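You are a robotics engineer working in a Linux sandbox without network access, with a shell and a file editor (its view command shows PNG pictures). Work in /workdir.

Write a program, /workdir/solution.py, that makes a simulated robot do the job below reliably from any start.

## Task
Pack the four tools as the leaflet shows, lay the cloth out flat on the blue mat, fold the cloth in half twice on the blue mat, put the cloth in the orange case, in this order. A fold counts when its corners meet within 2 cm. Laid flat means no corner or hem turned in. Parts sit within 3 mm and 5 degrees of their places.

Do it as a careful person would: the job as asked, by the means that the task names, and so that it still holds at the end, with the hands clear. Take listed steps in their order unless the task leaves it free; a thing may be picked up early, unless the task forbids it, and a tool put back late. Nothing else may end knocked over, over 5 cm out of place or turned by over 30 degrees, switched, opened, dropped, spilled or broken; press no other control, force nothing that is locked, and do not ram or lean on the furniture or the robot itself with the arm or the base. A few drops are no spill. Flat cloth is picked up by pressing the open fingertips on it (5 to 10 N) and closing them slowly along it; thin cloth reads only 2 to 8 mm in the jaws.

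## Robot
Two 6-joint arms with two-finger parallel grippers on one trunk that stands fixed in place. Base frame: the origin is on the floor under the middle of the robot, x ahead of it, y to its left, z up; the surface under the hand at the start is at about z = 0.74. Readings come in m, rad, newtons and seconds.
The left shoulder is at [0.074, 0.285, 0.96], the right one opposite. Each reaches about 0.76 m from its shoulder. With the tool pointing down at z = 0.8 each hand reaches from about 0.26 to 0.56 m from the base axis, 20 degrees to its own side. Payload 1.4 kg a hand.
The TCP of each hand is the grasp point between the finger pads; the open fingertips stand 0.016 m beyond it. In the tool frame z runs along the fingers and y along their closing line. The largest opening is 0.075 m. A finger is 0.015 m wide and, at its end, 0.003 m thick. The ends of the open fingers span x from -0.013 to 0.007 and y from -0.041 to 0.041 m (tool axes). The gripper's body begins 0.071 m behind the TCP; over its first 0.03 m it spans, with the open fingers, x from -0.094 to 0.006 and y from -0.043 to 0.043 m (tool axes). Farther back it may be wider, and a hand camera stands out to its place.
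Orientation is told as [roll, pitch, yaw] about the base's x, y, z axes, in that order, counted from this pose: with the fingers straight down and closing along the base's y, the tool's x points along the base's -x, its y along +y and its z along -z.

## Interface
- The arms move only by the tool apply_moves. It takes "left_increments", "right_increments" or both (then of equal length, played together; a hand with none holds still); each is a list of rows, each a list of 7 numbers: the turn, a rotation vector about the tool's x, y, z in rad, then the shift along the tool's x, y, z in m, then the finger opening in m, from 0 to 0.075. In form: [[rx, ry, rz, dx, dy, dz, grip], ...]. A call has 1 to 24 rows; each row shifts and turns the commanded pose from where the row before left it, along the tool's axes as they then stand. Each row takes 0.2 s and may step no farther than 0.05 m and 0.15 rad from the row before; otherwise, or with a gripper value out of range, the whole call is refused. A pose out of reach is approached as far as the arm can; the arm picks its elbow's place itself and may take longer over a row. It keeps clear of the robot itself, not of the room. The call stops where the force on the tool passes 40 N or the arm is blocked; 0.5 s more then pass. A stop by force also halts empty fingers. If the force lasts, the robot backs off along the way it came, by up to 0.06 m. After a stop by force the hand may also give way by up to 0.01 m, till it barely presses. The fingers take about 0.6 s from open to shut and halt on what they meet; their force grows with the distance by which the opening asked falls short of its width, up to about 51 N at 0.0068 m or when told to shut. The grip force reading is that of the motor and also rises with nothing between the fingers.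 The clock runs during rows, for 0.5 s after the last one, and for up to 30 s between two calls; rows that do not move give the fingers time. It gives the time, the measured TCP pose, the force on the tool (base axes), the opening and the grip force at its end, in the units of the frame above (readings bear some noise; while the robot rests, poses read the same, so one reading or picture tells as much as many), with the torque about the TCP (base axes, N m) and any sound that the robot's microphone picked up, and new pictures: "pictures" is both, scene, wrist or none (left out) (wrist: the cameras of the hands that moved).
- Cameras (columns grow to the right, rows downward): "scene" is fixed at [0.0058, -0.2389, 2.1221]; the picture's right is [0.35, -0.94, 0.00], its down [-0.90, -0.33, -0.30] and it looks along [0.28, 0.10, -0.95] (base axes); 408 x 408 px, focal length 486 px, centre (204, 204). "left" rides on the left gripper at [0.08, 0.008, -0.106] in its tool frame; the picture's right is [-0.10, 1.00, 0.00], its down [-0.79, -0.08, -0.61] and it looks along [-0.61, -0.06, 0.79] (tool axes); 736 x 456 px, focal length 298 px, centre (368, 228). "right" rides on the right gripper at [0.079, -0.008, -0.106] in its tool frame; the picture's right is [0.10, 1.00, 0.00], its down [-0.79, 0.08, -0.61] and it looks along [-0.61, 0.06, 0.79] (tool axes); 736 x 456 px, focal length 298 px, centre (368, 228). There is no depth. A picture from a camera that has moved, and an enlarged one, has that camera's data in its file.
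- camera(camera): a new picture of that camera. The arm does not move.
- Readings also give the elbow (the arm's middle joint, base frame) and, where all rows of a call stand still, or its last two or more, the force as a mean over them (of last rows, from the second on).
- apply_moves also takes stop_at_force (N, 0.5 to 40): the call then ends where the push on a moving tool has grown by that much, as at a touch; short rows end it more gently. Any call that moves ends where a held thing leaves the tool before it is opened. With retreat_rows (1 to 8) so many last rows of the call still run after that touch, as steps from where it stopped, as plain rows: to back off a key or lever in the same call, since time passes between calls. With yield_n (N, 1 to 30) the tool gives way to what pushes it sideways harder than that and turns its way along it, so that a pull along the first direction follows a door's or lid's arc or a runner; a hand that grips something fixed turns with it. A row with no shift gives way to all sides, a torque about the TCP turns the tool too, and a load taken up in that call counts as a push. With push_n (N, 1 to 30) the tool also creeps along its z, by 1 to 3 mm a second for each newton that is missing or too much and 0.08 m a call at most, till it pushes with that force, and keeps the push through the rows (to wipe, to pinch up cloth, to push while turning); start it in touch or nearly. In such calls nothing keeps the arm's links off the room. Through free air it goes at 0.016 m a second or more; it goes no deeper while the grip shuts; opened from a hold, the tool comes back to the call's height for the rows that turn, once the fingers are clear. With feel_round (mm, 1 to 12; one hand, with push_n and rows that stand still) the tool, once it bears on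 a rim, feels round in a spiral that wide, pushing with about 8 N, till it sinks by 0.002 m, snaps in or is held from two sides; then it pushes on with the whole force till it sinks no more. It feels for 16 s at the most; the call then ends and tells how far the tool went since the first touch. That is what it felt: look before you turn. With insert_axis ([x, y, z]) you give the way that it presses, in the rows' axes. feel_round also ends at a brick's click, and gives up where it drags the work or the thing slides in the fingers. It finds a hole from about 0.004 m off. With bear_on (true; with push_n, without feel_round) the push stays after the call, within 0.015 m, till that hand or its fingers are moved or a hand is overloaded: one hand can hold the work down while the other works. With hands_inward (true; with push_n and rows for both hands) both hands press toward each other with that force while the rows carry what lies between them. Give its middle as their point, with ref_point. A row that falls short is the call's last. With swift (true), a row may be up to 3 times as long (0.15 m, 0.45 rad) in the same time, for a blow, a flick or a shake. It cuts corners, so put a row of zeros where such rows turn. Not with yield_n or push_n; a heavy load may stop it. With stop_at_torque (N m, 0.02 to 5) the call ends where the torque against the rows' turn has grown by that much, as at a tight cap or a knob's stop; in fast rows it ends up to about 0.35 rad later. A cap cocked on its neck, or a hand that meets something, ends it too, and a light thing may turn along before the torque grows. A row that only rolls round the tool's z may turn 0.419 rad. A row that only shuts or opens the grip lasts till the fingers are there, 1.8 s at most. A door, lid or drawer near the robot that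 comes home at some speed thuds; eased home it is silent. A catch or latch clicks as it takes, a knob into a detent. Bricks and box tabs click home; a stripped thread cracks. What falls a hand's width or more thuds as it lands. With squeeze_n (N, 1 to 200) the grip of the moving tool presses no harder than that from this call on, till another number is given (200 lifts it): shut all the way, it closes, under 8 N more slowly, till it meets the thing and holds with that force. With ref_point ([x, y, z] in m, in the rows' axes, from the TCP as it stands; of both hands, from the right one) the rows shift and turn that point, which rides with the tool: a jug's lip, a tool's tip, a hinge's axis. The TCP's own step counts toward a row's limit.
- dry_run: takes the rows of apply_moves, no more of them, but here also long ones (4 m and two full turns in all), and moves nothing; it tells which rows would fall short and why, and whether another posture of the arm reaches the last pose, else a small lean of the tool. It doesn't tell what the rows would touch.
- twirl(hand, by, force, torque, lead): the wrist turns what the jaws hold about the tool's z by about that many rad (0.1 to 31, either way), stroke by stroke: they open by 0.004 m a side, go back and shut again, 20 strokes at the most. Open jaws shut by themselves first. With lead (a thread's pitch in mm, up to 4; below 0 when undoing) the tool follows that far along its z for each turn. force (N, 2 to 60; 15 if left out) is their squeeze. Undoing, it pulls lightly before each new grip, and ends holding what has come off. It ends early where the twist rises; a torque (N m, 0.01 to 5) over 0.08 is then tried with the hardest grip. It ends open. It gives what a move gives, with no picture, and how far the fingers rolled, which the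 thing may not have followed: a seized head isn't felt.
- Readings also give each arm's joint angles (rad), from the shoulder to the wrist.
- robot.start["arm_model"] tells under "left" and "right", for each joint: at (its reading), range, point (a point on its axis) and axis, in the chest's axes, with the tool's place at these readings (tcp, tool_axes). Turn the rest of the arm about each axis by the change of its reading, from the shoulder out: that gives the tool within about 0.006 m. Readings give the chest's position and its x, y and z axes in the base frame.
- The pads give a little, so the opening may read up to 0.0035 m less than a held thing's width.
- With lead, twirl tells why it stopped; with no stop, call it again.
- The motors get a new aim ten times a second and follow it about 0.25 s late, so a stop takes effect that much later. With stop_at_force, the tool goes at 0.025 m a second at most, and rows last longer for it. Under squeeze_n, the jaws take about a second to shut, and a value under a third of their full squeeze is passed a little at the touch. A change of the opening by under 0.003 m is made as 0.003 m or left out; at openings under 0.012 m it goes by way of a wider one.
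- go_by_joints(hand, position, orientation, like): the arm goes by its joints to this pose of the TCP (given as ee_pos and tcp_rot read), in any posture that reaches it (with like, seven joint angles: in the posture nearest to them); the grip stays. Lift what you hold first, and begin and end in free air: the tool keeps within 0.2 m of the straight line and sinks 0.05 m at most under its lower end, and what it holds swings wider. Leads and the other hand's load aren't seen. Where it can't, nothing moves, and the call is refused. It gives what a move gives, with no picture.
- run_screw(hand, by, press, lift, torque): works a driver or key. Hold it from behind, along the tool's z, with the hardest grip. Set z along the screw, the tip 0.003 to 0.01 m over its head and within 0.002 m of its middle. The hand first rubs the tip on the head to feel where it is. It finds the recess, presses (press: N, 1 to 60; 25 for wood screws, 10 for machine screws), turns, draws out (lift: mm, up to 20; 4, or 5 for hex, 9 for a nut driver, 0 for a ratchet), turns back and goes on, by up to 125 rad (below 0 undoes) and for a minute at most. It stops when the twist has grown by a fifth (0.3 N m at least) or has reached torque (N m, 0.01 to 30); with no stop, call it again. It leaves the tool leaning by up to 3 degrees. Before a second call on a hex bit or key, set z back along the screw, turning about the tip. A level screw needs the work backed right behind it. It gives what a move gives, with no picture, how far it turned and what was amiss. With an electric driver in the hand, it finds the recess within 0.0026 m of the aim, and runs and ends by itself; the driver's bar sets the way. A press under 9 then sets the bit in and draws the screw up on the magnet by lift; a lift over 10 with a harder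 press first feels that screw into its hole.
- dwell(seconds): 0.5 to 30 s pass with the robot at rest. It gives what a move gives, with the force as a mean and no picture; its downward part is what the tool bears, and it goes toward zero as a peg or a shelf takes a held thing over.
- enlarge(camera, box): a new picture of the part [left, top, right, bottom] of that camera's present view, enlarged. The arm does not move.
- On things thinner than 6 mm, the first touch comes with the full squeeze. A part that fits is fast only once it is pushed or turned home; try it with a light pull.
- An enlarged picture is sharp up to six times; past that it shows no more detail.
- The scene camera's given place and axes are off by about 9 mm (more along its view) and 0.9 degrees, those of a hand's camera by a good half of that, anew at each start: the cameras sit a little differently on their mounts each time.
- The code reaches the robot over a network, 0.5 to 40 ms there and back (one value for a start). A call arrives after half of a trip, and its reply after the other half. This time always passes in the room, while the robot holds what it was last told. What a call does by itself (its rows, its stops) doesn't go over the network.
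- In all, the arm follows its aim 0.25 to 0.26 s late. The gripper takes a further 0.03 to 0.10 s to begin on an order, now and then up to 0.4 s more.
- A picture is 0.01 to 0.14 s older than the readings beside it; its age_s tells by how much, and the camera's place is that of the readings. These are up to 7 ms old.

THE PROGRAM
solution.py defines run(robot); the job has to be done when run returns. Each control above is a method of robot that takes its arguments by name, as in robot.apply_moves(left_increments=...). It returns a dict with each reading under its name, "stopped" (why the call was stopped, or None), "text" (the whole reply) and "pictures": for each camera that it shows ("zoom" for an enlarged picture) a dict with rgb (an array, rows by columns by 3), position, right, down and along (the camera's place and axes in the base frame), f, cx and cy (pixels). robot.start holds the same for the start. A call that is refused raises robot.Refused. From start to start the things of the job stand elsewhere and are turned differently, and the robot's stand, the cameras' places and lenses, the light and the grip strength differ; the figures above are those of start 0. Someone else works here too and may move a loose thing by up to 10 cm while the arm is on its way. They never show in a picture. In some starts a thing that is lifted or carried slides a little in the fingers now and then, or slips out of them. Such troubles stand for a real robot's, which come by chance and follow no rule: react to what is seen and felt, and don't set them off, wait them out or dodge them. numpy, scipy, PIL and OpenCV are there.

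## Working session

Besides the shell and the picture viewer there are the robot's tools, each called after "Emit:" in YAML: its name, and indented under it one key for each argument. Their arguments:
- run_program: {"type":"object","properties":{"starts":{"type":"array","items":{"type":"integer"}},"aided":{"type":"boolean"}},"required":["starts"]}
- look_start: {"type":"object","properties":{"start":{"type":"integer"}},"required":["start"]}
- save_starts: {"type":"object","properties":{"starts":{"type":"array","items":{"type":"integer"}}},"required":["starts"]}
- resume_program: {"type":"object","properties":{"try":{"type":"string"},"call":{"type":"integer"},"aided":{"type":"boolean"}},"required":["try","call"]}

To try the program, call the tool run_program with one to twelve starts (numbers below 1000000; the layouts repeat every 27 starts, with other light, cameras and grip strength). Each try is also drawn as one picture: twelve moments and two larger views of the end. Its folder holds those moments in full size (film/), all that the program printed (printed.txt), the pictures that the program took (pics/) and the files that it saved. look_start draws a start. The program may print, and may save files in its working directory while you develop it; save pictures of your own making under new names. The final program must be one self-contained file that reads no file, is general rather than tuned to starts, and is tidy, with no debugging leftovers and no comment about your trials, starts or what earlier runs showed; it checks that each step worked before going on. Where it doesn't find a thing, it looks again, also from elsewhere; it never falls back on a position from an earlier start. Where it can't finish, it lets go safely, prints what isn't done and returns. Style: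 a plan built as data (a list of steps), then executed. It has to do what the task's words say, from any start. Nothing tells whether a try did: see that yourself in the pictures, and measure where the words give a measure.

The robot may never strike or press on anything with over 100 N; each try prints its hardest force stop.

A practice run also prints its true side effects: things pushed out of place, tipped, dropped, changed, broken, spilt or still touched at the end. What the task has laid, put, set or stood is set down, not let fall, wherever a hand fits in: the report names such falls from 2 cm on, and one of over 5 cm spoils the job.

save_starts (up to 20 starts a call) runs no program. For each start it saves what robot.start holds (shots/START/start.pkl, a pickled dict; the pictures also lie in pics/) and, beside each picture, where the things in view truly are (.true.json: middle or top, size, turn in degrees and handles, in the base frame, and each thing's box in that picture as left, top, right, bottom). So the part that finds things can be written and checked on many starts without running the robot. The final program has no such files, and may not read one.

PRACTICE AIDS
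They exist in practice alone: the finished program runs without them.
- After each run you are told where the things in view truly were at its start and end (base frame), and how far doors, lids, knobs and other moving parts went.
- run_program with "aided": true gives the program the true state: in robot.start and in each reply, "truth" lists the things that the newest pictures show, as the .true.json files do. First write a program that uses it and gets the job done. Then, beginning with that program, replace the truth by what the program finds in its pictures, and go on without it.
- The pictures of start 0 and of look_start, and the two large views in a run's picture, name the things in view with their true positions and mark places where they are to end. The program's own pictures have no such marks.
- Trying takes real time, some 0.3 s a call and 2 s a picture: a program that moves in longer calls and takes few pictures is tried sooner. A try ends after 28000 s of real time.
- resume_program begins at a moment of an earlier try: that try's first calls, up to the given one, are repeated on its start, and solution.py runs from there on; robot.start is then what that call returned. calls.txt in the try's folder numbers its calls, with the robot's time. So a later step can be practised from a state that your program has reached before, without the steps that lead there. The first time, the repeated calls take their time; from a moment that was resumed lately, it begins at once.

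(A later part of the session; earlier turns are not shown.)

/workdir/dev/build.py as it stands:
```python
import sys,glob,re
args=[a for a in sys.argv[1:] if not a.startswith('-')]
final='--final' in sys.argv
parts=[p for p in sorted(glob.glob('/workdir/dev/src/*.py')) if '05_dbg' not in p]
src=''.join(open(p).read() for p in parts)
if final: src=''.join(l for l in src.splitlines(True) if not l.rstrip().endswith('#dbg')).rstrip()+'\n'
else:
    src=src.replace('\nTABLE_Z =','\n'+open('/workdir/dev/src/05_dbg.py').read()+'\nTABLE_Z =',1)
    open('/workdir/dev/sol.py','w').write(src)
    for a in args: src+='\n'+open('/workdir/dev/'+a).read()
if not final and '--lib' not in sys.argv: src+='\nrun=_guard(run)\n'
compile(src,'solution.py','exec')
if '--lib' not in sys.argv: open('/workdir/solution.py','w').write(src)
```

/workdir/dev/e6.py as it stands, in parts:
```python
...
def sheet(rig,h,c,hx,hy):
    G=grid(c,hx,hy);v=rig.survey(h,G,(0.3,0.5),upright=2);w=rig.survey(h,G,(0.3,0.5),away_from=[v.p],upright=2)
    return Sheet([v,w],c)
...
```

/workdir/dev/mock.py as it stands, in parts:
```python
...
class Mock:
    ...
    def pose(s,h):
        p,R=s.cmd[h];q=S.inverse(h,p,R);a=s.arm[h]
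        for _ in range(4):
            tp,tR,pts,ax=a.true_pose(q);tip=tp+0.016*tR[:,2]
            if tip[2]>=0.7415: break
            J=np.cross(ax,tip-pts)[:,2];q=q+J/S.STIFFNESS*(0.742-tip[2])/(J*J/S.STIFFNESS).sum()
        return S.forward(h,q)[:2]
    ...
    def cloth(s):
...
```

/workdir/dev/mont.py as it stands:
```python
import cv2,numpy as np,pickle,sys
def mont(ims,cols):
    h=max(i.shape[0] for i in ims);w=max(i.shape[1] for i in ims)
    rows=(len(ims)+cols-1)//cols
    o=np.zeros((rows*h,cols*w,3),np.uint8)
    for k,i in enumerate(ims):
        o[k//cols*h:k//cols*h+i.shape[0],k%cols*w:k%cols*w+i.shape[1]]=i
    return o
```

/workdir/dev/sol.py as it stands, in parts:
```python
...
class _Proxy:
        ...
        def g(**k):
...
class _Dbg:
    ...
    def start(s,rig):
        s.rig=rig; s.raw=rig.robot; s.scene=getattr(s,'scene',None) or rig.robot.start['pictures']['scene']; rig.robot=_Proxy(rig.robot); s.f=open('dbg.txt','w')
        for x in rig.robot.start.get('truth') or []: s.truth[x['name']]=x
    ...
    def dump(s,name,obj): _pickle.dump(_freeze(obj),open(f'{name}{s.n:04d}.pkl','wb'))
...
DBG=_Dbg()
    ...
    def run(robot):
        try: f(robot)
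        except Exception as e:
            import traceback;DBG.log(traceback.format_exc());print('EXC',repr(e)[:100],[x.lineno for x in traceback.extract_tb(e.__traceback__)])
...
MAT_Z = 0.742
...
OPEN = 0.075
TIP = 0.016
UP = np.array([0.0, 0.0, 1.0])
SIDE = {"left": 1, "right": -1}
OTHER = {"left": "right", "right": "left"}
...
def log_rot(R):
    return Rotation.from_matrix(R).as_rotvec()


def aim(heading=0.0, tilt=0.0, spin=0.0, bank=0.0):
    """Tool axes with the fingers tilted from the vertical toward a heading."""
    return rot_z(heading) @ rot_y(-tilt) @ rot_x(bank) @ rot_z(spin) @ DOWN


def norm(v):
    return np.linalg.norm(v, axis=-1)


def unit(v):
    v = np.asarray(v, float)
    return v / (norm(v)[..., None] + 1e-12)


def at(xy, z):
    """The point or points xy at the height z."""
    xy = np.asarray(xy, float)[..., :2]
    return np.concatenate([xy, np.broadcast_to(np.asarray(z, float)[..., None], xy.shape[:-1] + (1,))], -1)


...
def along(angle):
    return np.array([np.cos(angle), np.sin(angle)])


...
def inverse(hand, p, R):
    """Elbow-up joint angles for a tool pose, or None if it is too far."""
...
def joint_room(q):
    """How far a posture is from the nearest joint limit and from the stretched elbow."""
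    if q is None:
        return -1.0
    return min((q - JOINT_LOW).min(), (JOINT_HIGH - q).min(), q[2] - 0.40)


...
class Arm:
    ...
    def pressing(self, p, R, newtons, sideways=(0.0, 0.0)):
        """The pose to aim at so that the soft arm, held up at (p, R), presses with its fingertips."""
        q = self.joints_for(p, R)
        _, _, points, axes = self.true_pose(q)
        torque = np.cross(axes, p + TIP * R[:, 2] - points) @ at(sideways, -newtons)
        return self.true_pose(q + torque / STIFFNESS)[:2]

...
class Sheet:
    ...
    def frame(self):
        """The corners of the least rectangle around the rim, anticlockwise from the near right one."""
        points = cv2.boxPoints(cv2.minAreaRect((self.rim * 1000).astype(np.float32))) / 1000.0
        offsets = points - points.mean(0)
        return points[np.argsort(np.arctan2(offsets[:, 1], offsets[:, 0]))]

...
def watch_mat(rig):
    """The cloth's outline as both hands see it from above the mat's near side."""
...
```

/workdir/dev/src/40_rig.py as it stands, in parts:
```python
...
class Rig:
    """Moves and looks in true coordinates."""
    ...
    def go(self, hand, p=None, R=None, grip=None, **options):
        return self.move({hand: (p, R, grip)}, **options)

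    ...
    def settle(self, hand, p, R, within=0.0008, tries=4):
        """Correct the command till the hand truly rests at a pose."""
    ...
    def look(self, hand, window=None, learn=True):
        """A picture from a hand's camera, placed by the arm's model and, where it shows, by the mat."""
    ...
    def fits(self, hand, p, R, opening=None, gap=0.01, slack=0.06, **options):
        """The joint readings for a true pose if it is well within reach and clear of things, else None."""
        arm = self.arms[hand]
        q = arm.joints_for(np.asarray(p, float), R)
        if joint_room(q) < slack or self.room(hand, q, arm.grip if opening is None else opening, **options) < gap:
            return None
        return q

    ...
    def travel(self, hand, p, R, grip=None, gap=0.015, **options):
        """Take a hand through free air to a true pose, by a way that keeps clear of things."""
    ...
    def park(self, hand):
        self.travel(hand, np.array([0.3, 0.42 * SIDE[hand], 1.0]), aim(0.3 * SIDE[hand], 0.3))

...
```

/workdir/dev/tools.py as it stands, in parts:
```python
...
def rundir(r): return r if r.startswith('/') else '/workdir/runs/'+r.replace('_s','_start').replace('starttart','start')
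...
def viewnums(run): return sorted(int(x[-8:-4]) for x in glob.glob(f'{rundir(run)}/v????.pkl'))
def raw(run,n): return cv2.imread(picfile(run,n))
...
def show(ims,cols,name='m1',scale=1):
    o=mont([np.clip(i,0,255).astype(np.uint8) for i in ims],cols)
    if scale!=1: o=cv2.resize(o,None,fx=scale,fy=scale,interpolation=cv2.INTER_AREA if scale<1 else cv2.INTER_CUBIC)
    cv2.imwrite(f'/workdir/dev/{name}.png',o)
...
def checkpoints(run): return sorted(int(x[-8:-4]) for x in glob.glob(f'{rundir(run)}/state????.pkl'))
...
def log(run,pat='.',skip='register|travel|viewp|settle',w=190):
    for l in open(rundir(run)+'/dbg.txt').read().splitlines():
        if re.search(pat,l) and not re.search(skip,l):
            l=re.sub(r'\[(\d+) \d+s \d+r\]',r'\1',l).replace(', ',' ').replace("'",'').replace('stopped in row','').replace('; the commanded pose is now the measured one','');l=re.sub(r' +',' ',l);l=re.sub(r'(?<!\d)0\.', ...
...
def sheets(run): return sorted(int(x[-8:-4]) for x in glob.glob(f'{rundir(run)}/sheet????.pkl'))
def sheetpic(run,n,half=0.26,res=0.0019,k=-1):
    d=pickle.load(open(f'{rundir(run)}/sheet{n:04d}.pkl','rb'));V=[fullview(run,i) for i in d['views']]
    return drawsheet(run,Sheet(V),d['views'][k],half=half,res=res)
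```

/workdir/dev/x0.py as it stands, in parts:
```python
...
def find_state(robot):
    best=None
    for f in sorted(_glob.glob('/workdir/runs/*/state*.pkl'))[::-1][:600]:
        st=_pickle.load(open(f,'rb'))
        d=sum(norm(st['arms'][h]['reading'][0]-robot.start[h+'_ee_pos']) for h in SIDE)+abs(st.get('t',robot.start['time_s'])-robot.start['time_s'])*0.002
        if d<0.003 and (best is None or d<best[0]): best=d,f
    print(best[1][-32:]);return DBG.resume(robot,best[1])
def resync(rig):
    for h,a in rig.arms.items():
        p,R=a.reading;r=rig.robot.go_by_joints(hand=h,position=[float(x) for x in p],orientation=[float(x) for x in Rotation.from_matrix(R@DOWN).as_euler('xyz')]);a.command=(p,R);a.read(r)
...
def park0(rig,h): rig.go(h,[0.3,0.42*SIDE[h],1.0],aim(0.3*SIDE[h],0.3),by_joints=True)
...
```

```bash
cd /workdir/dev; cat >> tools.py <<'E'
def finalsheets(run):
    S=sheets(run);C=checkpoints(run);return [S[0] if len(S)<2 or S[1]-S[0]>6 else S[1]]+[max(s for s in S if s<c) for c in C]
def seqpics(run,n=8,half=0.26,res=0.0024):
    ims=[]
    for s in finalsheets(run)[:n]:
        try: ims.append(sheetpic(run,s,half,res))
        except Exception as e: print(run,s,e)
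    return ims+[ims[0]*0]*(n-len(ims))
E
cat > q1.py <<'E'
from tools import *
ims=[]
for s in [0,1,4,5,7,8]: ims+=seqpics(f'021_start{s}')
show(ims,8,'m1')
ims=[]
for s in [11,12,14,18,19,25]: ims+=seqpics(f'021_start{s}')
show(ims,8,'m2')
for s in [0,1,4,5,7,8,11,12,14,18,19,25]:
    print('--',s);o=[]
    for l in open(f'../runs/021_start{s}/dbg.txt'):
        n=l[1:].split()[0];l=l.split('] ',1)[-1].strip()
        if l.startswith('PINCH'): o.append('P'+''.join(m[0]+('+' if float(m[1])>0.0006 else '-') for m in re.findall(r"'(l|r)\w+': \(([\d.]+)",l)))
        elif l.startswith('hem'): o.append(l[4:])
        elif l.startswith('span'): o.append(l[:9])
        elif l.startswith('TROUB'): o.append(l[8:].split('[')[0])
        elif l.startswith('checkp'): o.append(f'|{n}|')
        elif l.startswith('!!'): o.append('!'+('slip' if 'left the tool' in l else 'arm' if 'other arm' in l else l[3:60]))
    print(' '.join(o))
E
python q1.py
```

```text
-- 0
Pl+ Pr- !slip Pr+ span 0.23 |66| !arm !arm !arm !arm !arm Pr+l+ 45 1.0 0.196 |87| no clear way for the left arm  |92| Pl+r+ 0 -1.0 0.111 !arm !arm !arm |110| the cloth has been moved  |121| Pl+ no room to carry the cloth  |134| Pl+ Pr+ span 0.28 |159|
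-- 1
Pl- !slip Pl+ !slip Pr+ span 0.28 |66| Pl+r+ 0 1.0 0.154 |85| !arm !arm Pl+r+ 90 -1.0 0.163 !arm !arm |105| Pr-l+ the cloth could not be pinched  !arm !arm !arm |121| Pr+l+ 45 -1.0 0.223 !left hand out of reach, approached as far as the arm can: |139| !slip !arm Pl-r+ !arm !arm !arm !arm !arm Pl+ 45 1.0 0.124 !arm !arm |166| Pl+ !left hand out of reach, approached as far as the arm can: Pr- Pr- Pr- the cloth could not be pinched  |201|
-- 4
Pl- Pl+ no clear way for the right arm  |58| !slip Pl+ Pr+ span 0.21 |86| Pr+l+ 0 1.0 0.123 |105| Pl+ the cloth lies where the hands cannot pinch it  |124| Pl- Pl- Pl+ the cloth lies where the hands cannot pinch it  |153| Pl+ the cloth lies where the hands cannot pinch it  |173| Pl+ the cloth lies where the hands cannot pinch it  |192|
-- 5Traceback (most recent call last):
  File "/workdir/dev/q1.py", line 11, in <module>
    n=l[1:].split()[0];l=l.split('] ',1)[-1].strip()
      ~~~~~~~~~~~~~^^^
IndexError: list index out of range
```

View /workdir/dev/m1.png

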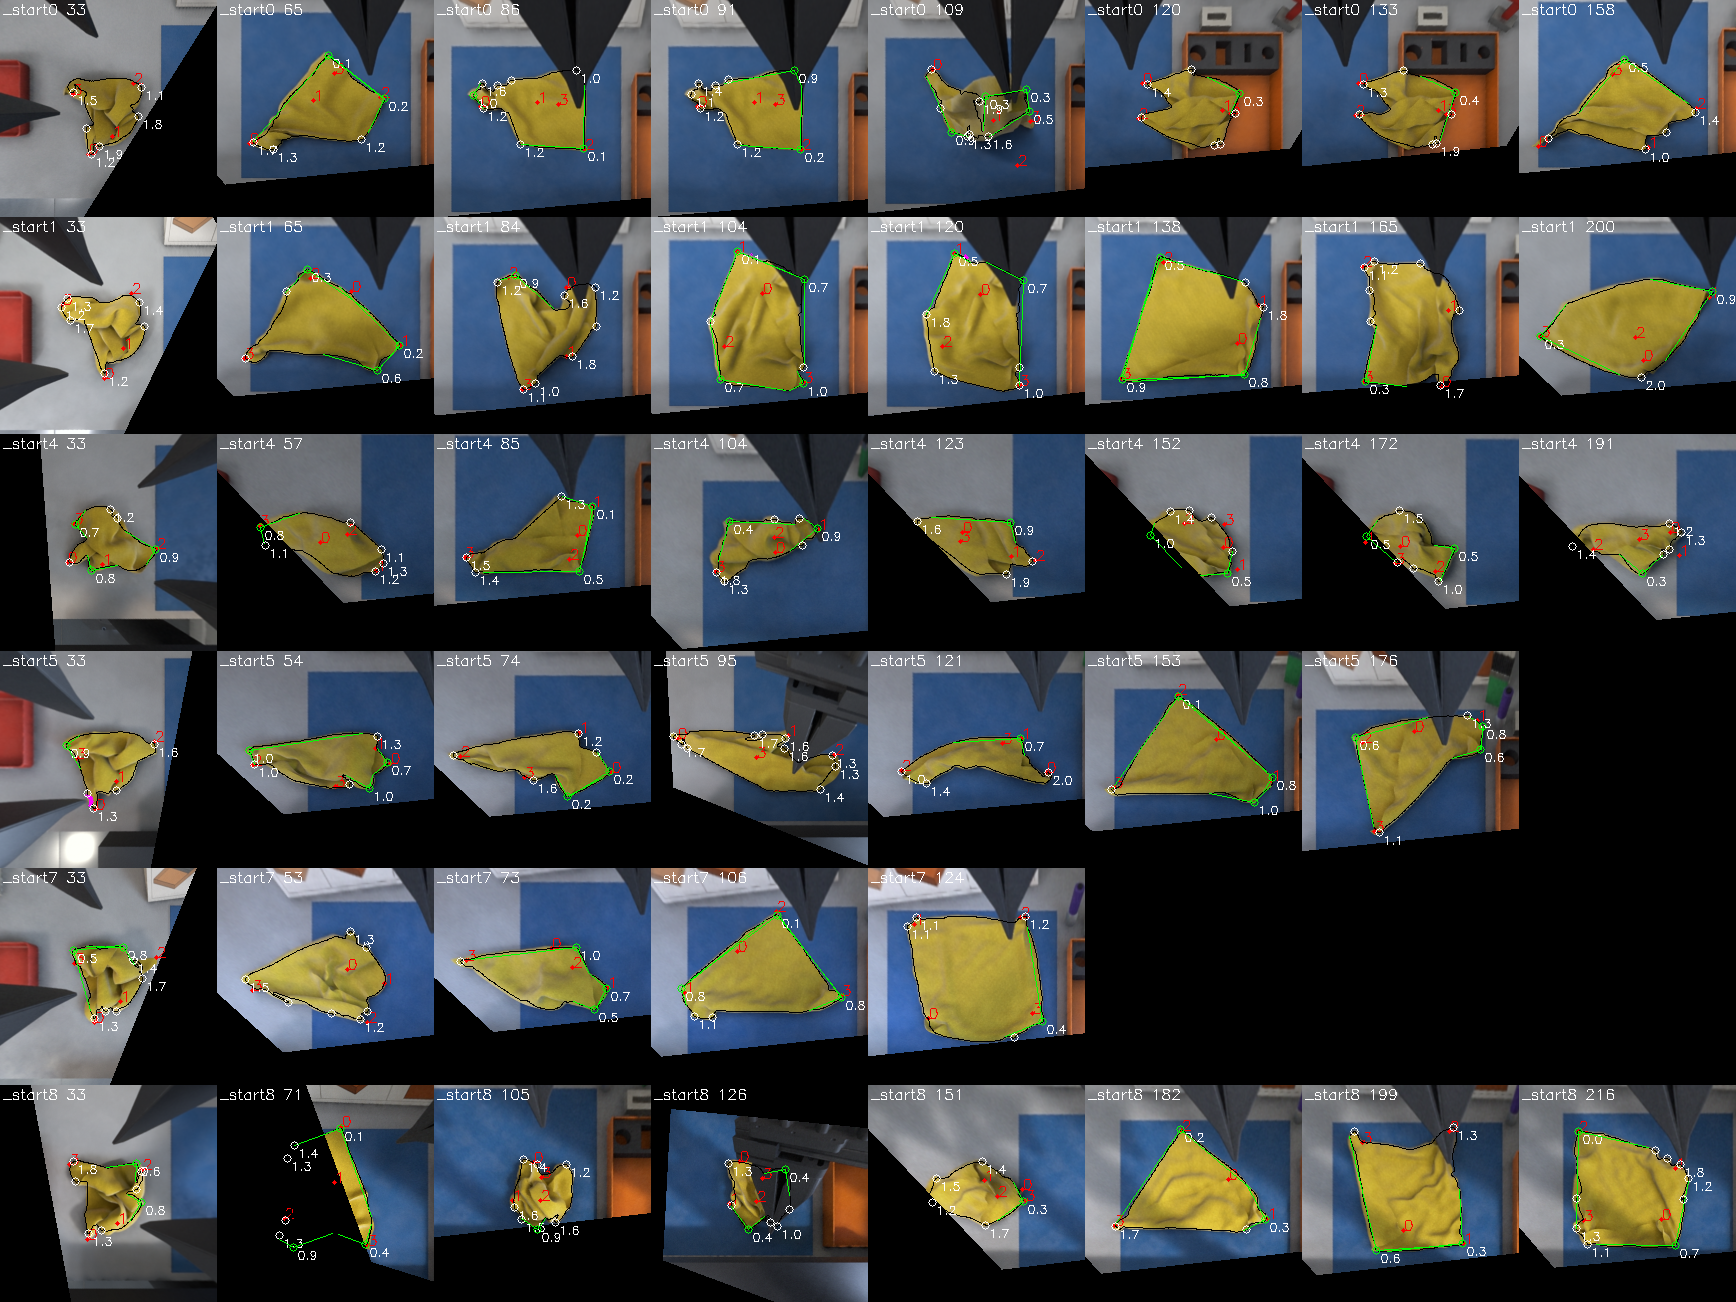

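View /workdir/dev/m2.png

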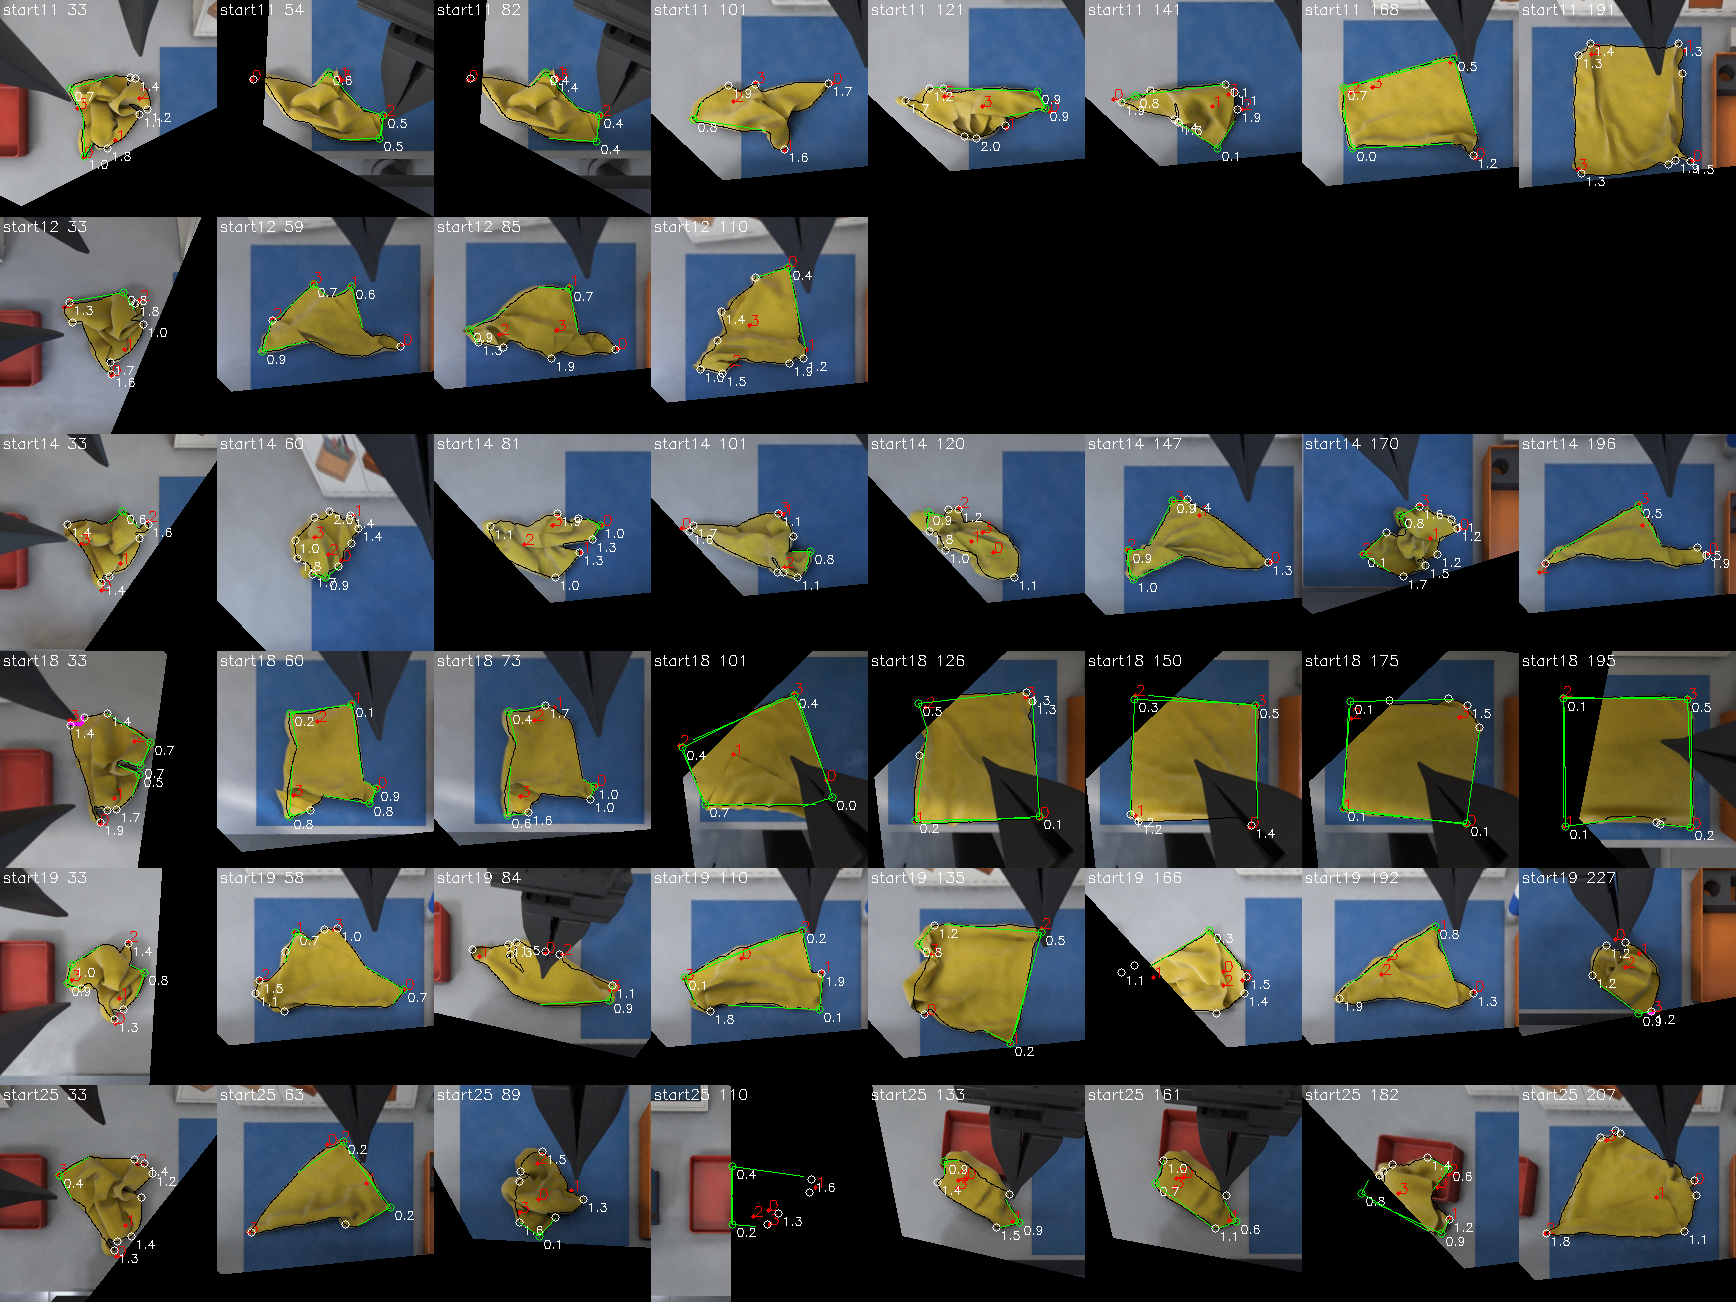

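```bash
cd /workdir/dev; cat >> tools.py <<'E'
def brief(run):
    o=[]
    for l in open(rundir(run)+'/dbg.txt'):
        if not l.startswith('['): continue
        n=l[1:].split()[0];l=l.split('] ',1)[-1].strip()
        if l.startswith('PINCH'): o.append('P'+''.join(m[0]+('+' if float(m[1])>0.0006 else '-') for m in re.findall(r"'(l|r)\w+': \(([\d.]+)",l)))
        elif l.startswith('hem'): o.append(l[4:])
        elif l.startswith('span'): o.append(l[:9])
        elif l.startswith('TROUB'): o.append(l[8:].split('[')[0])
        elif l.startswith('checkp'): o.append(f'|{n}|')
        elif l.startswith('!!'): o.append('!'+('slip' if 'left the tool' in l else 'arm' if 'other arm' in l else 'far' if 'out of reach' in l else l[3:60]))
    print(run[-7:],' '.join(o))
E
python -c "
from tools import *
for s in [5,7,8,11,12,14,18,19,25]: brief(f'021_start{s}')"
```

```text
_start5 Pl+ the cloth lies where the hands cannot pinch it  |55| Pl+ the cloth lies where the hands cannot pinch it  |75| Pl+ the cloth lies where the hands cannot pinch it  |96| Pl+ Pr+ span 0.27 |122| !slip Pl- Pl+ !slip Pr+ span 0.33 |154| Pl-r- Pl+r+ 45 1.0 0.229 |177| !arm !arm !arm !arm !arm !arm !arm Pr-l- !arm !arm !arm !arm !arm !arm !arm !arm !arm Pr-l- Pr+l- the cloth could not be pinched  !arm
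_start7 !slip Pl+ the cloth lies where the hands cannot pinch it  |54| Pl+ the cloth lies where the hands cannot pinch it  |74| !far !far !far !far Pl+ Pr- Pr+ span 0.24 |107| Pr+l+ 90 1.0 0.244 |125| !arm Pl-r+ !arm !arm !arm !arm !arm !arm !arm Pl- !arm !arm !arm !arm !arm !arm !arm Pl- the cloth could not be pinched  !arm !arm
_start8 Pl+ Pr- Pr- Pr+ span 0.18 |72| !arm !arm !arm !arm !arm !arm !arm Pl-r- !arm !arm !arm Pl+r+ 90 1.0 0.148 !far !far !far the arms were stopped while they carried the cloth  |106| Pl- !slip Pl+ no room to carry the cloth  |127| Pl- !slip Pl+ the cloth lies where the hands cannot pinch it  |152| Pl- Pl+ Pr+ span 0.28 |183| Pr+l+ 90 1.0 0.215 |200| Pl+r+ 90 -1.0 0.206 !far |217|
start11 Pl+ the cloth lies where the hands cannot pinch it  |55| !far !far !far !far Pl- !far !far !far !far Pl- !far !far !far Pl- the cloth could not be pinched  |83| Pl+ the cloth lies where the hands cannot pinch it  |102| Pl+ the cloth lies where the hands cannot pinch it  |122| Pl+ the cloth lies where the hands cannot pinch it  |142| !far Pl+ !slip Pr+ span 0.26 |169| Pr+l- Pl+ 90 1.0 0.23 |192|
start12 !slip Pl+ Pr+ span 0.24 |60| Pl+ Pr+ span 0.22 |86| Pl+ Pr+ span 0.20 |111| !arm !slip Pl+r- the cloth could not be pinched  !arm !arm !arm !arm !arm
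start14 !slip Pl+ Pr+ span 0.26 the cloth slipped out of the fingers  !slip |61| !slip Pl+ the cloth lies where the hands cannot pinch it  |82| !slip Pl+ the cloth lies where the hands cannot pinch it  |102| Pl+ the cloth lies where the hands cannot pinch it  |121| !slip Pl+ Pr+ span 0.24 |148| Pl+r+ 0 1.0 0.193 !arm !arm !arm the arms were stopped while they carried the cloth  |171| Pl+ !slip Pr+ span 0.31 |197|
start18 Pl+ Pr+ span 0.19 |61| Pl+r- the cloth could not be pinched  !arm !arm |74| !slip Pl+ Pr+ span 0.22 |102| !slip Pr-l+ Pr+ 90 1.0 0.19 |127| Pr-l+ Pr+ 45 -1.0 0.243 |151| !slip Pl-r+ Pl+ 45 1.0 0.246 |176| Pl+r+ 0 -1.0 0.289 |196| Pl+r+ |214| Pr+ |232|
start19 Pl+ !slip Pr+ span 0.22 |59| Pl- Pl+ the cloth lies where the hands cannot pinch it  |85| !far Pl+ Pr+ span 0.23 |111| Pr-l- Pr+l+ 0 1.0 0.217 !arm !arm |136| Pl- !slip Pl- !slip Pl+ the cloth lies where the hands cannot pinch it  |167| Pl+ !slip Pr+ span 0.25 |193| !arm !arm !arm !arm !arm !arm !arm Pr-l- !arm Pr+l+ 0 1.0 0.2 !arm !arm !arm the arms were stopped while they carried the cloth  !arm |228|
start25 Pl- Pl+ Pr+ span 0.22 |64| Pl+r+ 45 1.0 0.097 !far !far !far the arms were stopped while they carried the cloth  !arm |90| Pl+ the cloth lies where the hands cannot pinch it  !far |111| Pl+ !far the cloth lies where the hands cannot pinch it  |134| !far !far !far !far Pl- !far !far !far !far Pl- !far !far !far !far Pl- the cloth could not be pinched  |162| !STOP stopped in row 4 (left hand): the force on the tool  Pl+ the cloth lies where the hands cannot pinch it  |183| Pl+ Pr+ span 0.24 |208|
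```

```bash
cd /workdir/dev; python -c "
from tools import *
r='021_start18'
log(r,'^.(1[7-9]|2)\d+ .*(flat|PINCH|TROUB|!!|cloth|edge|drew|hem|check|shut)',w=170)
ns=viewnums(r);print([n for n in ns if n>185])
show([raw(r,n)[0:400,70:670] for n in ns if n>190],5,scale=0.62)
"
```

```text
170 cloth released [[261 -76 745] [298 220 743] [517 199 743] [519 -59 743]] .85 .765
175 flat? [.296 .317] [.006 .037 .031 .014] [.018 .025 .012 .005] .897 -.004 -.11
175 flat False
176 checkpoint 176 trailing
176 edge [[.302 .22] [.265 -.076]] [np.True_ True]
182 shut {left: (.0017 [-10.0 -1.0 1.0]) right: (.0017 [-12.0 -.0 1.0])}
183 PINCH 0 {left: (.0017 True -97 0 [.328 .202]) right: (.0017 True 83 0 [.295 -.065])}
183 hem 0 -1.0 .289
184 cloth hung [[651 -99 1025] [662 202 1027] [652 204 784] [639 -89 795]] .11 1.059
185 cloth laid [[332 -104 748] [340 210 746] [605 211 745] [602 -89 743]] .87 .779
186 cloth pressed [[328 -103 742] [331 211 743] [605 211 745] [602 -89 743]] .88 .768
190 cloth released [[289 -99 745] [293 206 743] [605 211 745] [601 -89 743]] .97 .759
195 flat? [.318 .315] [.005 .017 .006 .009] [.007 .006 .006 .028] .988 -.031 .0
195 flat False
196 checkpoint 196 trailing
201 shut {left: (.0017 [1.0 -3.0 1.0]) right: (.0017 [-1.0 .0 1.0])}
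202 PINCH 0 {left: (.002 False -90 0 [.449 .195]) right: (.0017 False 90 0 [.45 -.084])}
203 cloth hung [[259 -104 768] [269 205 771] [270 207 772] [267 -88 775]] .06 .927
208 cloth laid [[327 -107 755] [325 205 743] [328 210 743] [331 -102 751]] .48 .765
210 cloth released [[327 -106 756] [325 205 743] [328 210 743] [331 -101 752]] .51 .756
214 checkpoint 214
219 shut {right: (.0017 [-1.0 -1.0 1.0])}
220 PINCH 0 {right: (.0017 False 0 0 [.405 .051])}
221 cloth hung [[360 166 762] [381 193 761] [377 181 744] [434 58 756]] .14 .931
226 cloth laid [[362 89 743] [348 109 743] [387 181 743] [437 49 744]] .24 .795
228 cloth released [[362 89 743] [348 109 743] [387 181 743] [437 49 745]] .25 .794
232 checkpoint 232
[188, 189, 192, 193, 195, 198, 199, 204, 205, 207, 208, 212, 213, 217, 222, 223, 225, 226, 230, 231]<string>:4: SyntaxWarning: invalid escape sequence '\d'
```

View /workdir/dev/m1.png

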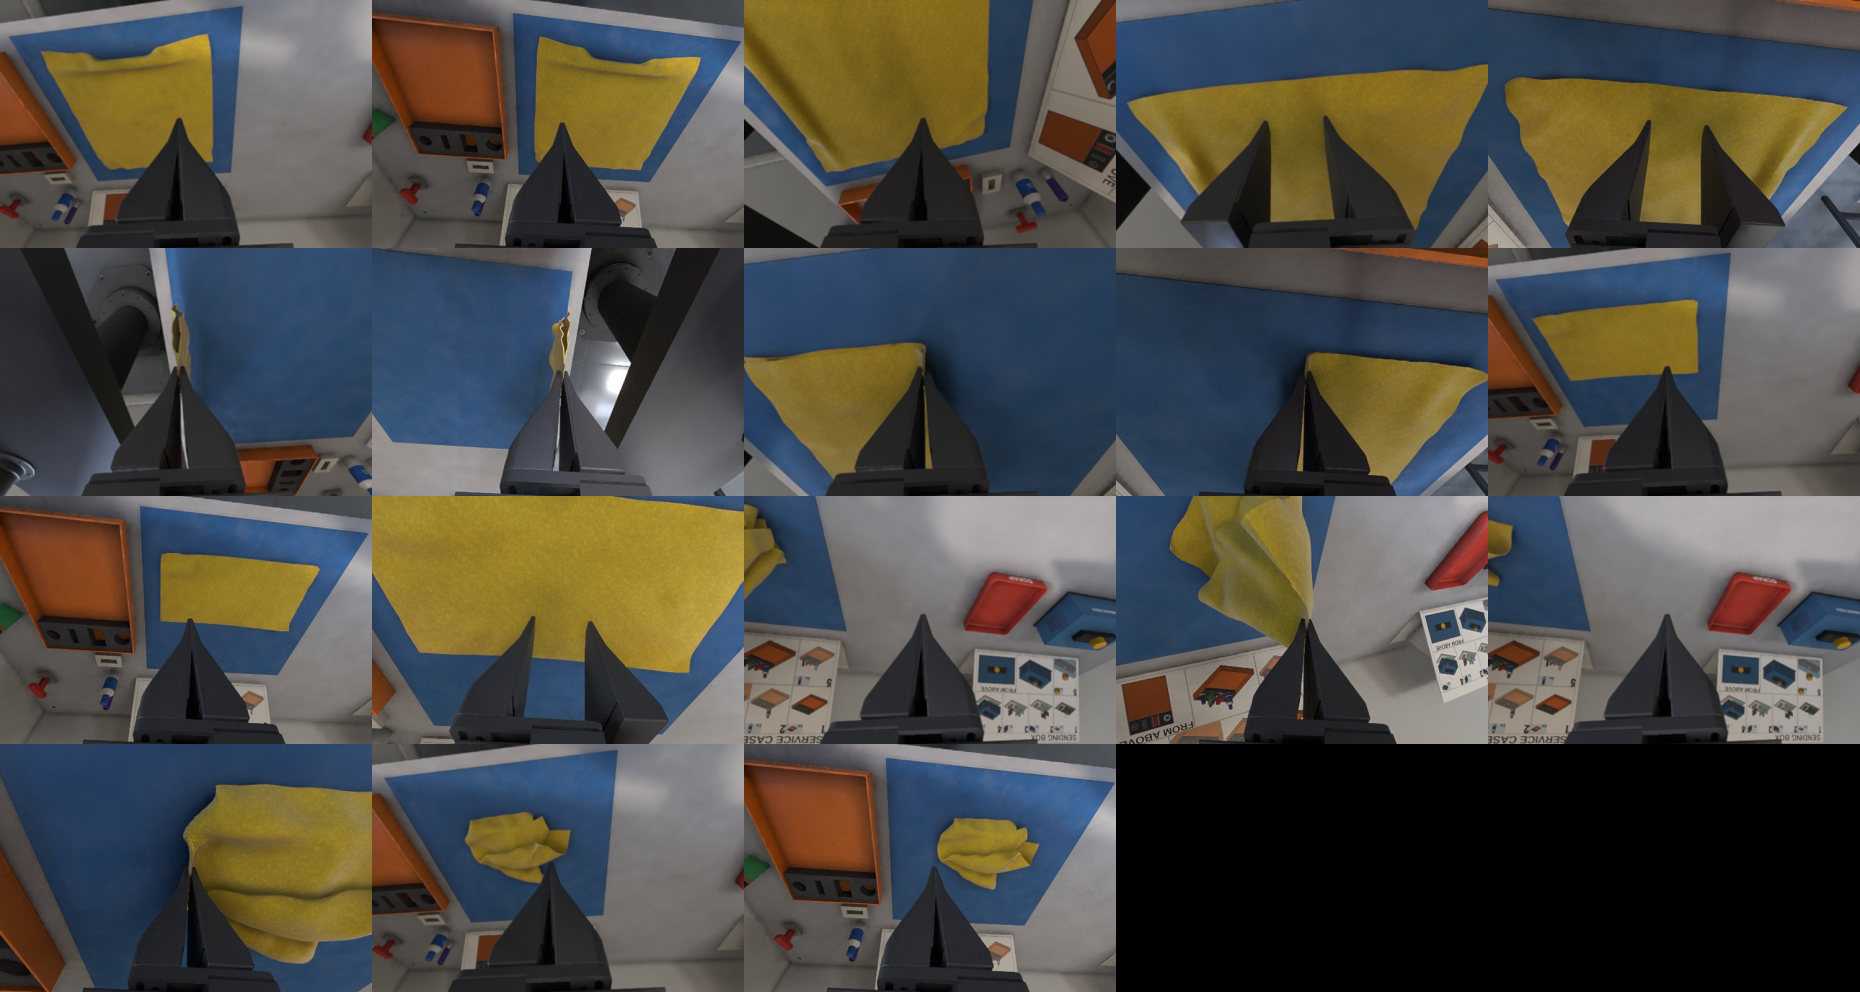

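```bash
cd /workdir/dev; cat > e13.py <<'E'
def clearance(robot):
    rig=Rig(robot);g=np.random.default_rng(0);out=[]
    def axes(h): return aim(-SIDE[h]*g.choice([g.uniform(-1.3,2.1),1.57,0.0]),g.uniform(-0.4,0.7)*g.integers(2),0,g.uniform(-0.5,0.5)*g.integers(2))
    for k in range(36):
        s=['left','right'][k%2];m=OTHER[s]
        while 1:
            p0=np.array([g.uniform(0.27,0.54),g.uniform(-0.05,0.2)*SIDE[s],g.choice([0.85,0.85,0.95,1.02])]);R0=axes(s)
            if rig.fits(s,p0,R0,skip=(m,),gap=0.02) is not None: break
        park0(rig,m);rig.go(s,p0,R0,0.03,by_joints=True);rig.go(m,np.array([0.38,0.36*SIDE[m],0.95]),aim(),0.03,by_joints=True)
        p0=rig.arms[s].reading[0];n=0
        for _ in range(3000):
            a=SIDE[m]*(np.pi/2+g.uniform(-1.5,1.5)*g.uniform(0,1)**0.5);R=axes(m);dz=g.uniform(-0.03,0.03)*g.integers(2)
            P=[p0+at(along(a)*d,dz) for d in np.linspace(0.32,0.03,24)]
            if min(joint_room(inverse(m,p,R)) for p in P[::4]+P[-1:])<0.05 or min(p[0] for p in P)<0.23: continue
            p,Rr=rig.arms[m].command;rows=[]
            for x in P: rows.append([*map(float,log_rot(Rr.T@R)),*map(float,Rr.T@(x-p)),0.03]);p,Rr=x,R
            r=robot.dry_run(**{m+'_increments':rows});out.append((s,rig.arms[s].q,P,R,r['text']));n+=1
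            if n>=20: break
    _pickle.dump(out,open('dry.pkl','wb'))
def probe(rig,tag,hand,mid,heading,width,force,draw=0.0,tilt=0.0,side=0.0):
    arm=rig.arms[hand];R=aim(heading,tilt);p=at(mid,MAT_Z+0.0075*abs(np.sin(tilt)))-TIP*R[:,2];d=np.array(draw)*np.ones(2)*width/2
    rig.travel(hand,p+0.04*UP,R,width);rig.settle(hand,p+0.012*UP,R,within=0.002,tries=2)
    rig.go(hand,*arm.pressing(p,R,force),step=0.014,rest=1);rig.look(hand,learn=False);e0=arm.pose[0]-p
    for _ in range(3):
        if rig.go(hand,*arm.pressing(p+at(d,0),R,force,side*unit(d)),0.0,rows=8,rest=3): break
    o=arm.opening;e1=arm.pose[0]-p;rig.look(hand,learn=False)
    rig.go(hand,p+at(d,0.035),R,0.0,step=0.02,rest=1);rig.look(hand,learn=False)
    DBG.log('PROBE',tag,o,arm.opening,np.round(e0*1000),np.round(e1*1000));DBG.cloth(tag)
    rig.go(hand,*arm.pressing(p+at(d,0),R,6),0.0,step=0.02);rig.go(hand,*arm.pressing(p,R,6),min(width+0.005,OPEN),rows=5,rest=1);rig.go(hand,p+0.05*UP,R)
def run(robot):
    if robot.start['time_s']<1: return clearance(robot)
    rig,_=find_state(robot);resync(rig);sheet=watch_mat(rig);f=sheet.frame();DBG.log(np.round(f,3))
    nr,fr,fl,nl=f;P=lambda u,dx:nr+u*(nl-nr)+[dx,0];W=norm(fr-nr)
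    rig.park('left')
    probe(rig,'bulldoze open','right',P(0.5,0.016),np.pi/2,0.046,8.5,(1,0),side=3)
    probe(rig,'edge straddle','right',P(0.17,0.002),0,0.045,10)
    probe(rig,'crease','right',P(0.5,W-0.012),0,0.045,9)
    rig.park('right')
    probe(rig,'wide','left',P(0.8,0.03),0,0.075,10)
    probe(rig,'hard','left',P(0.8,W-0.06),0,0.045,20)
    probe(rig,'bulldoze end','left',P(1.0,0.07)-[0,0.016],0,0.046,8.5,(0,-1),side=3)
    watch_mat(rig)
E
python build.py x0.py e13.py; python mock.py 021_start18:214; grep PROBE /tmp/mock/dbg.txt; sed -n 210,216p ../runs/021_start18/calls.txt | cut -c1-100
```

```text
r/runs/021_start18/state0214.pkl
EXC Trouble('the cloth is nowhere to be seen') [70, 1529, 1249, 1263]
021_start18:214 sim 380 cpu 1
210 365.8 s apply_moves
211 368.9 s apply_moves
212 368.9 s camera
213 369.0 s camera
214 370.1 s dwell
215 372.1 s apply_moves
216 374.0 s apply_moves
```

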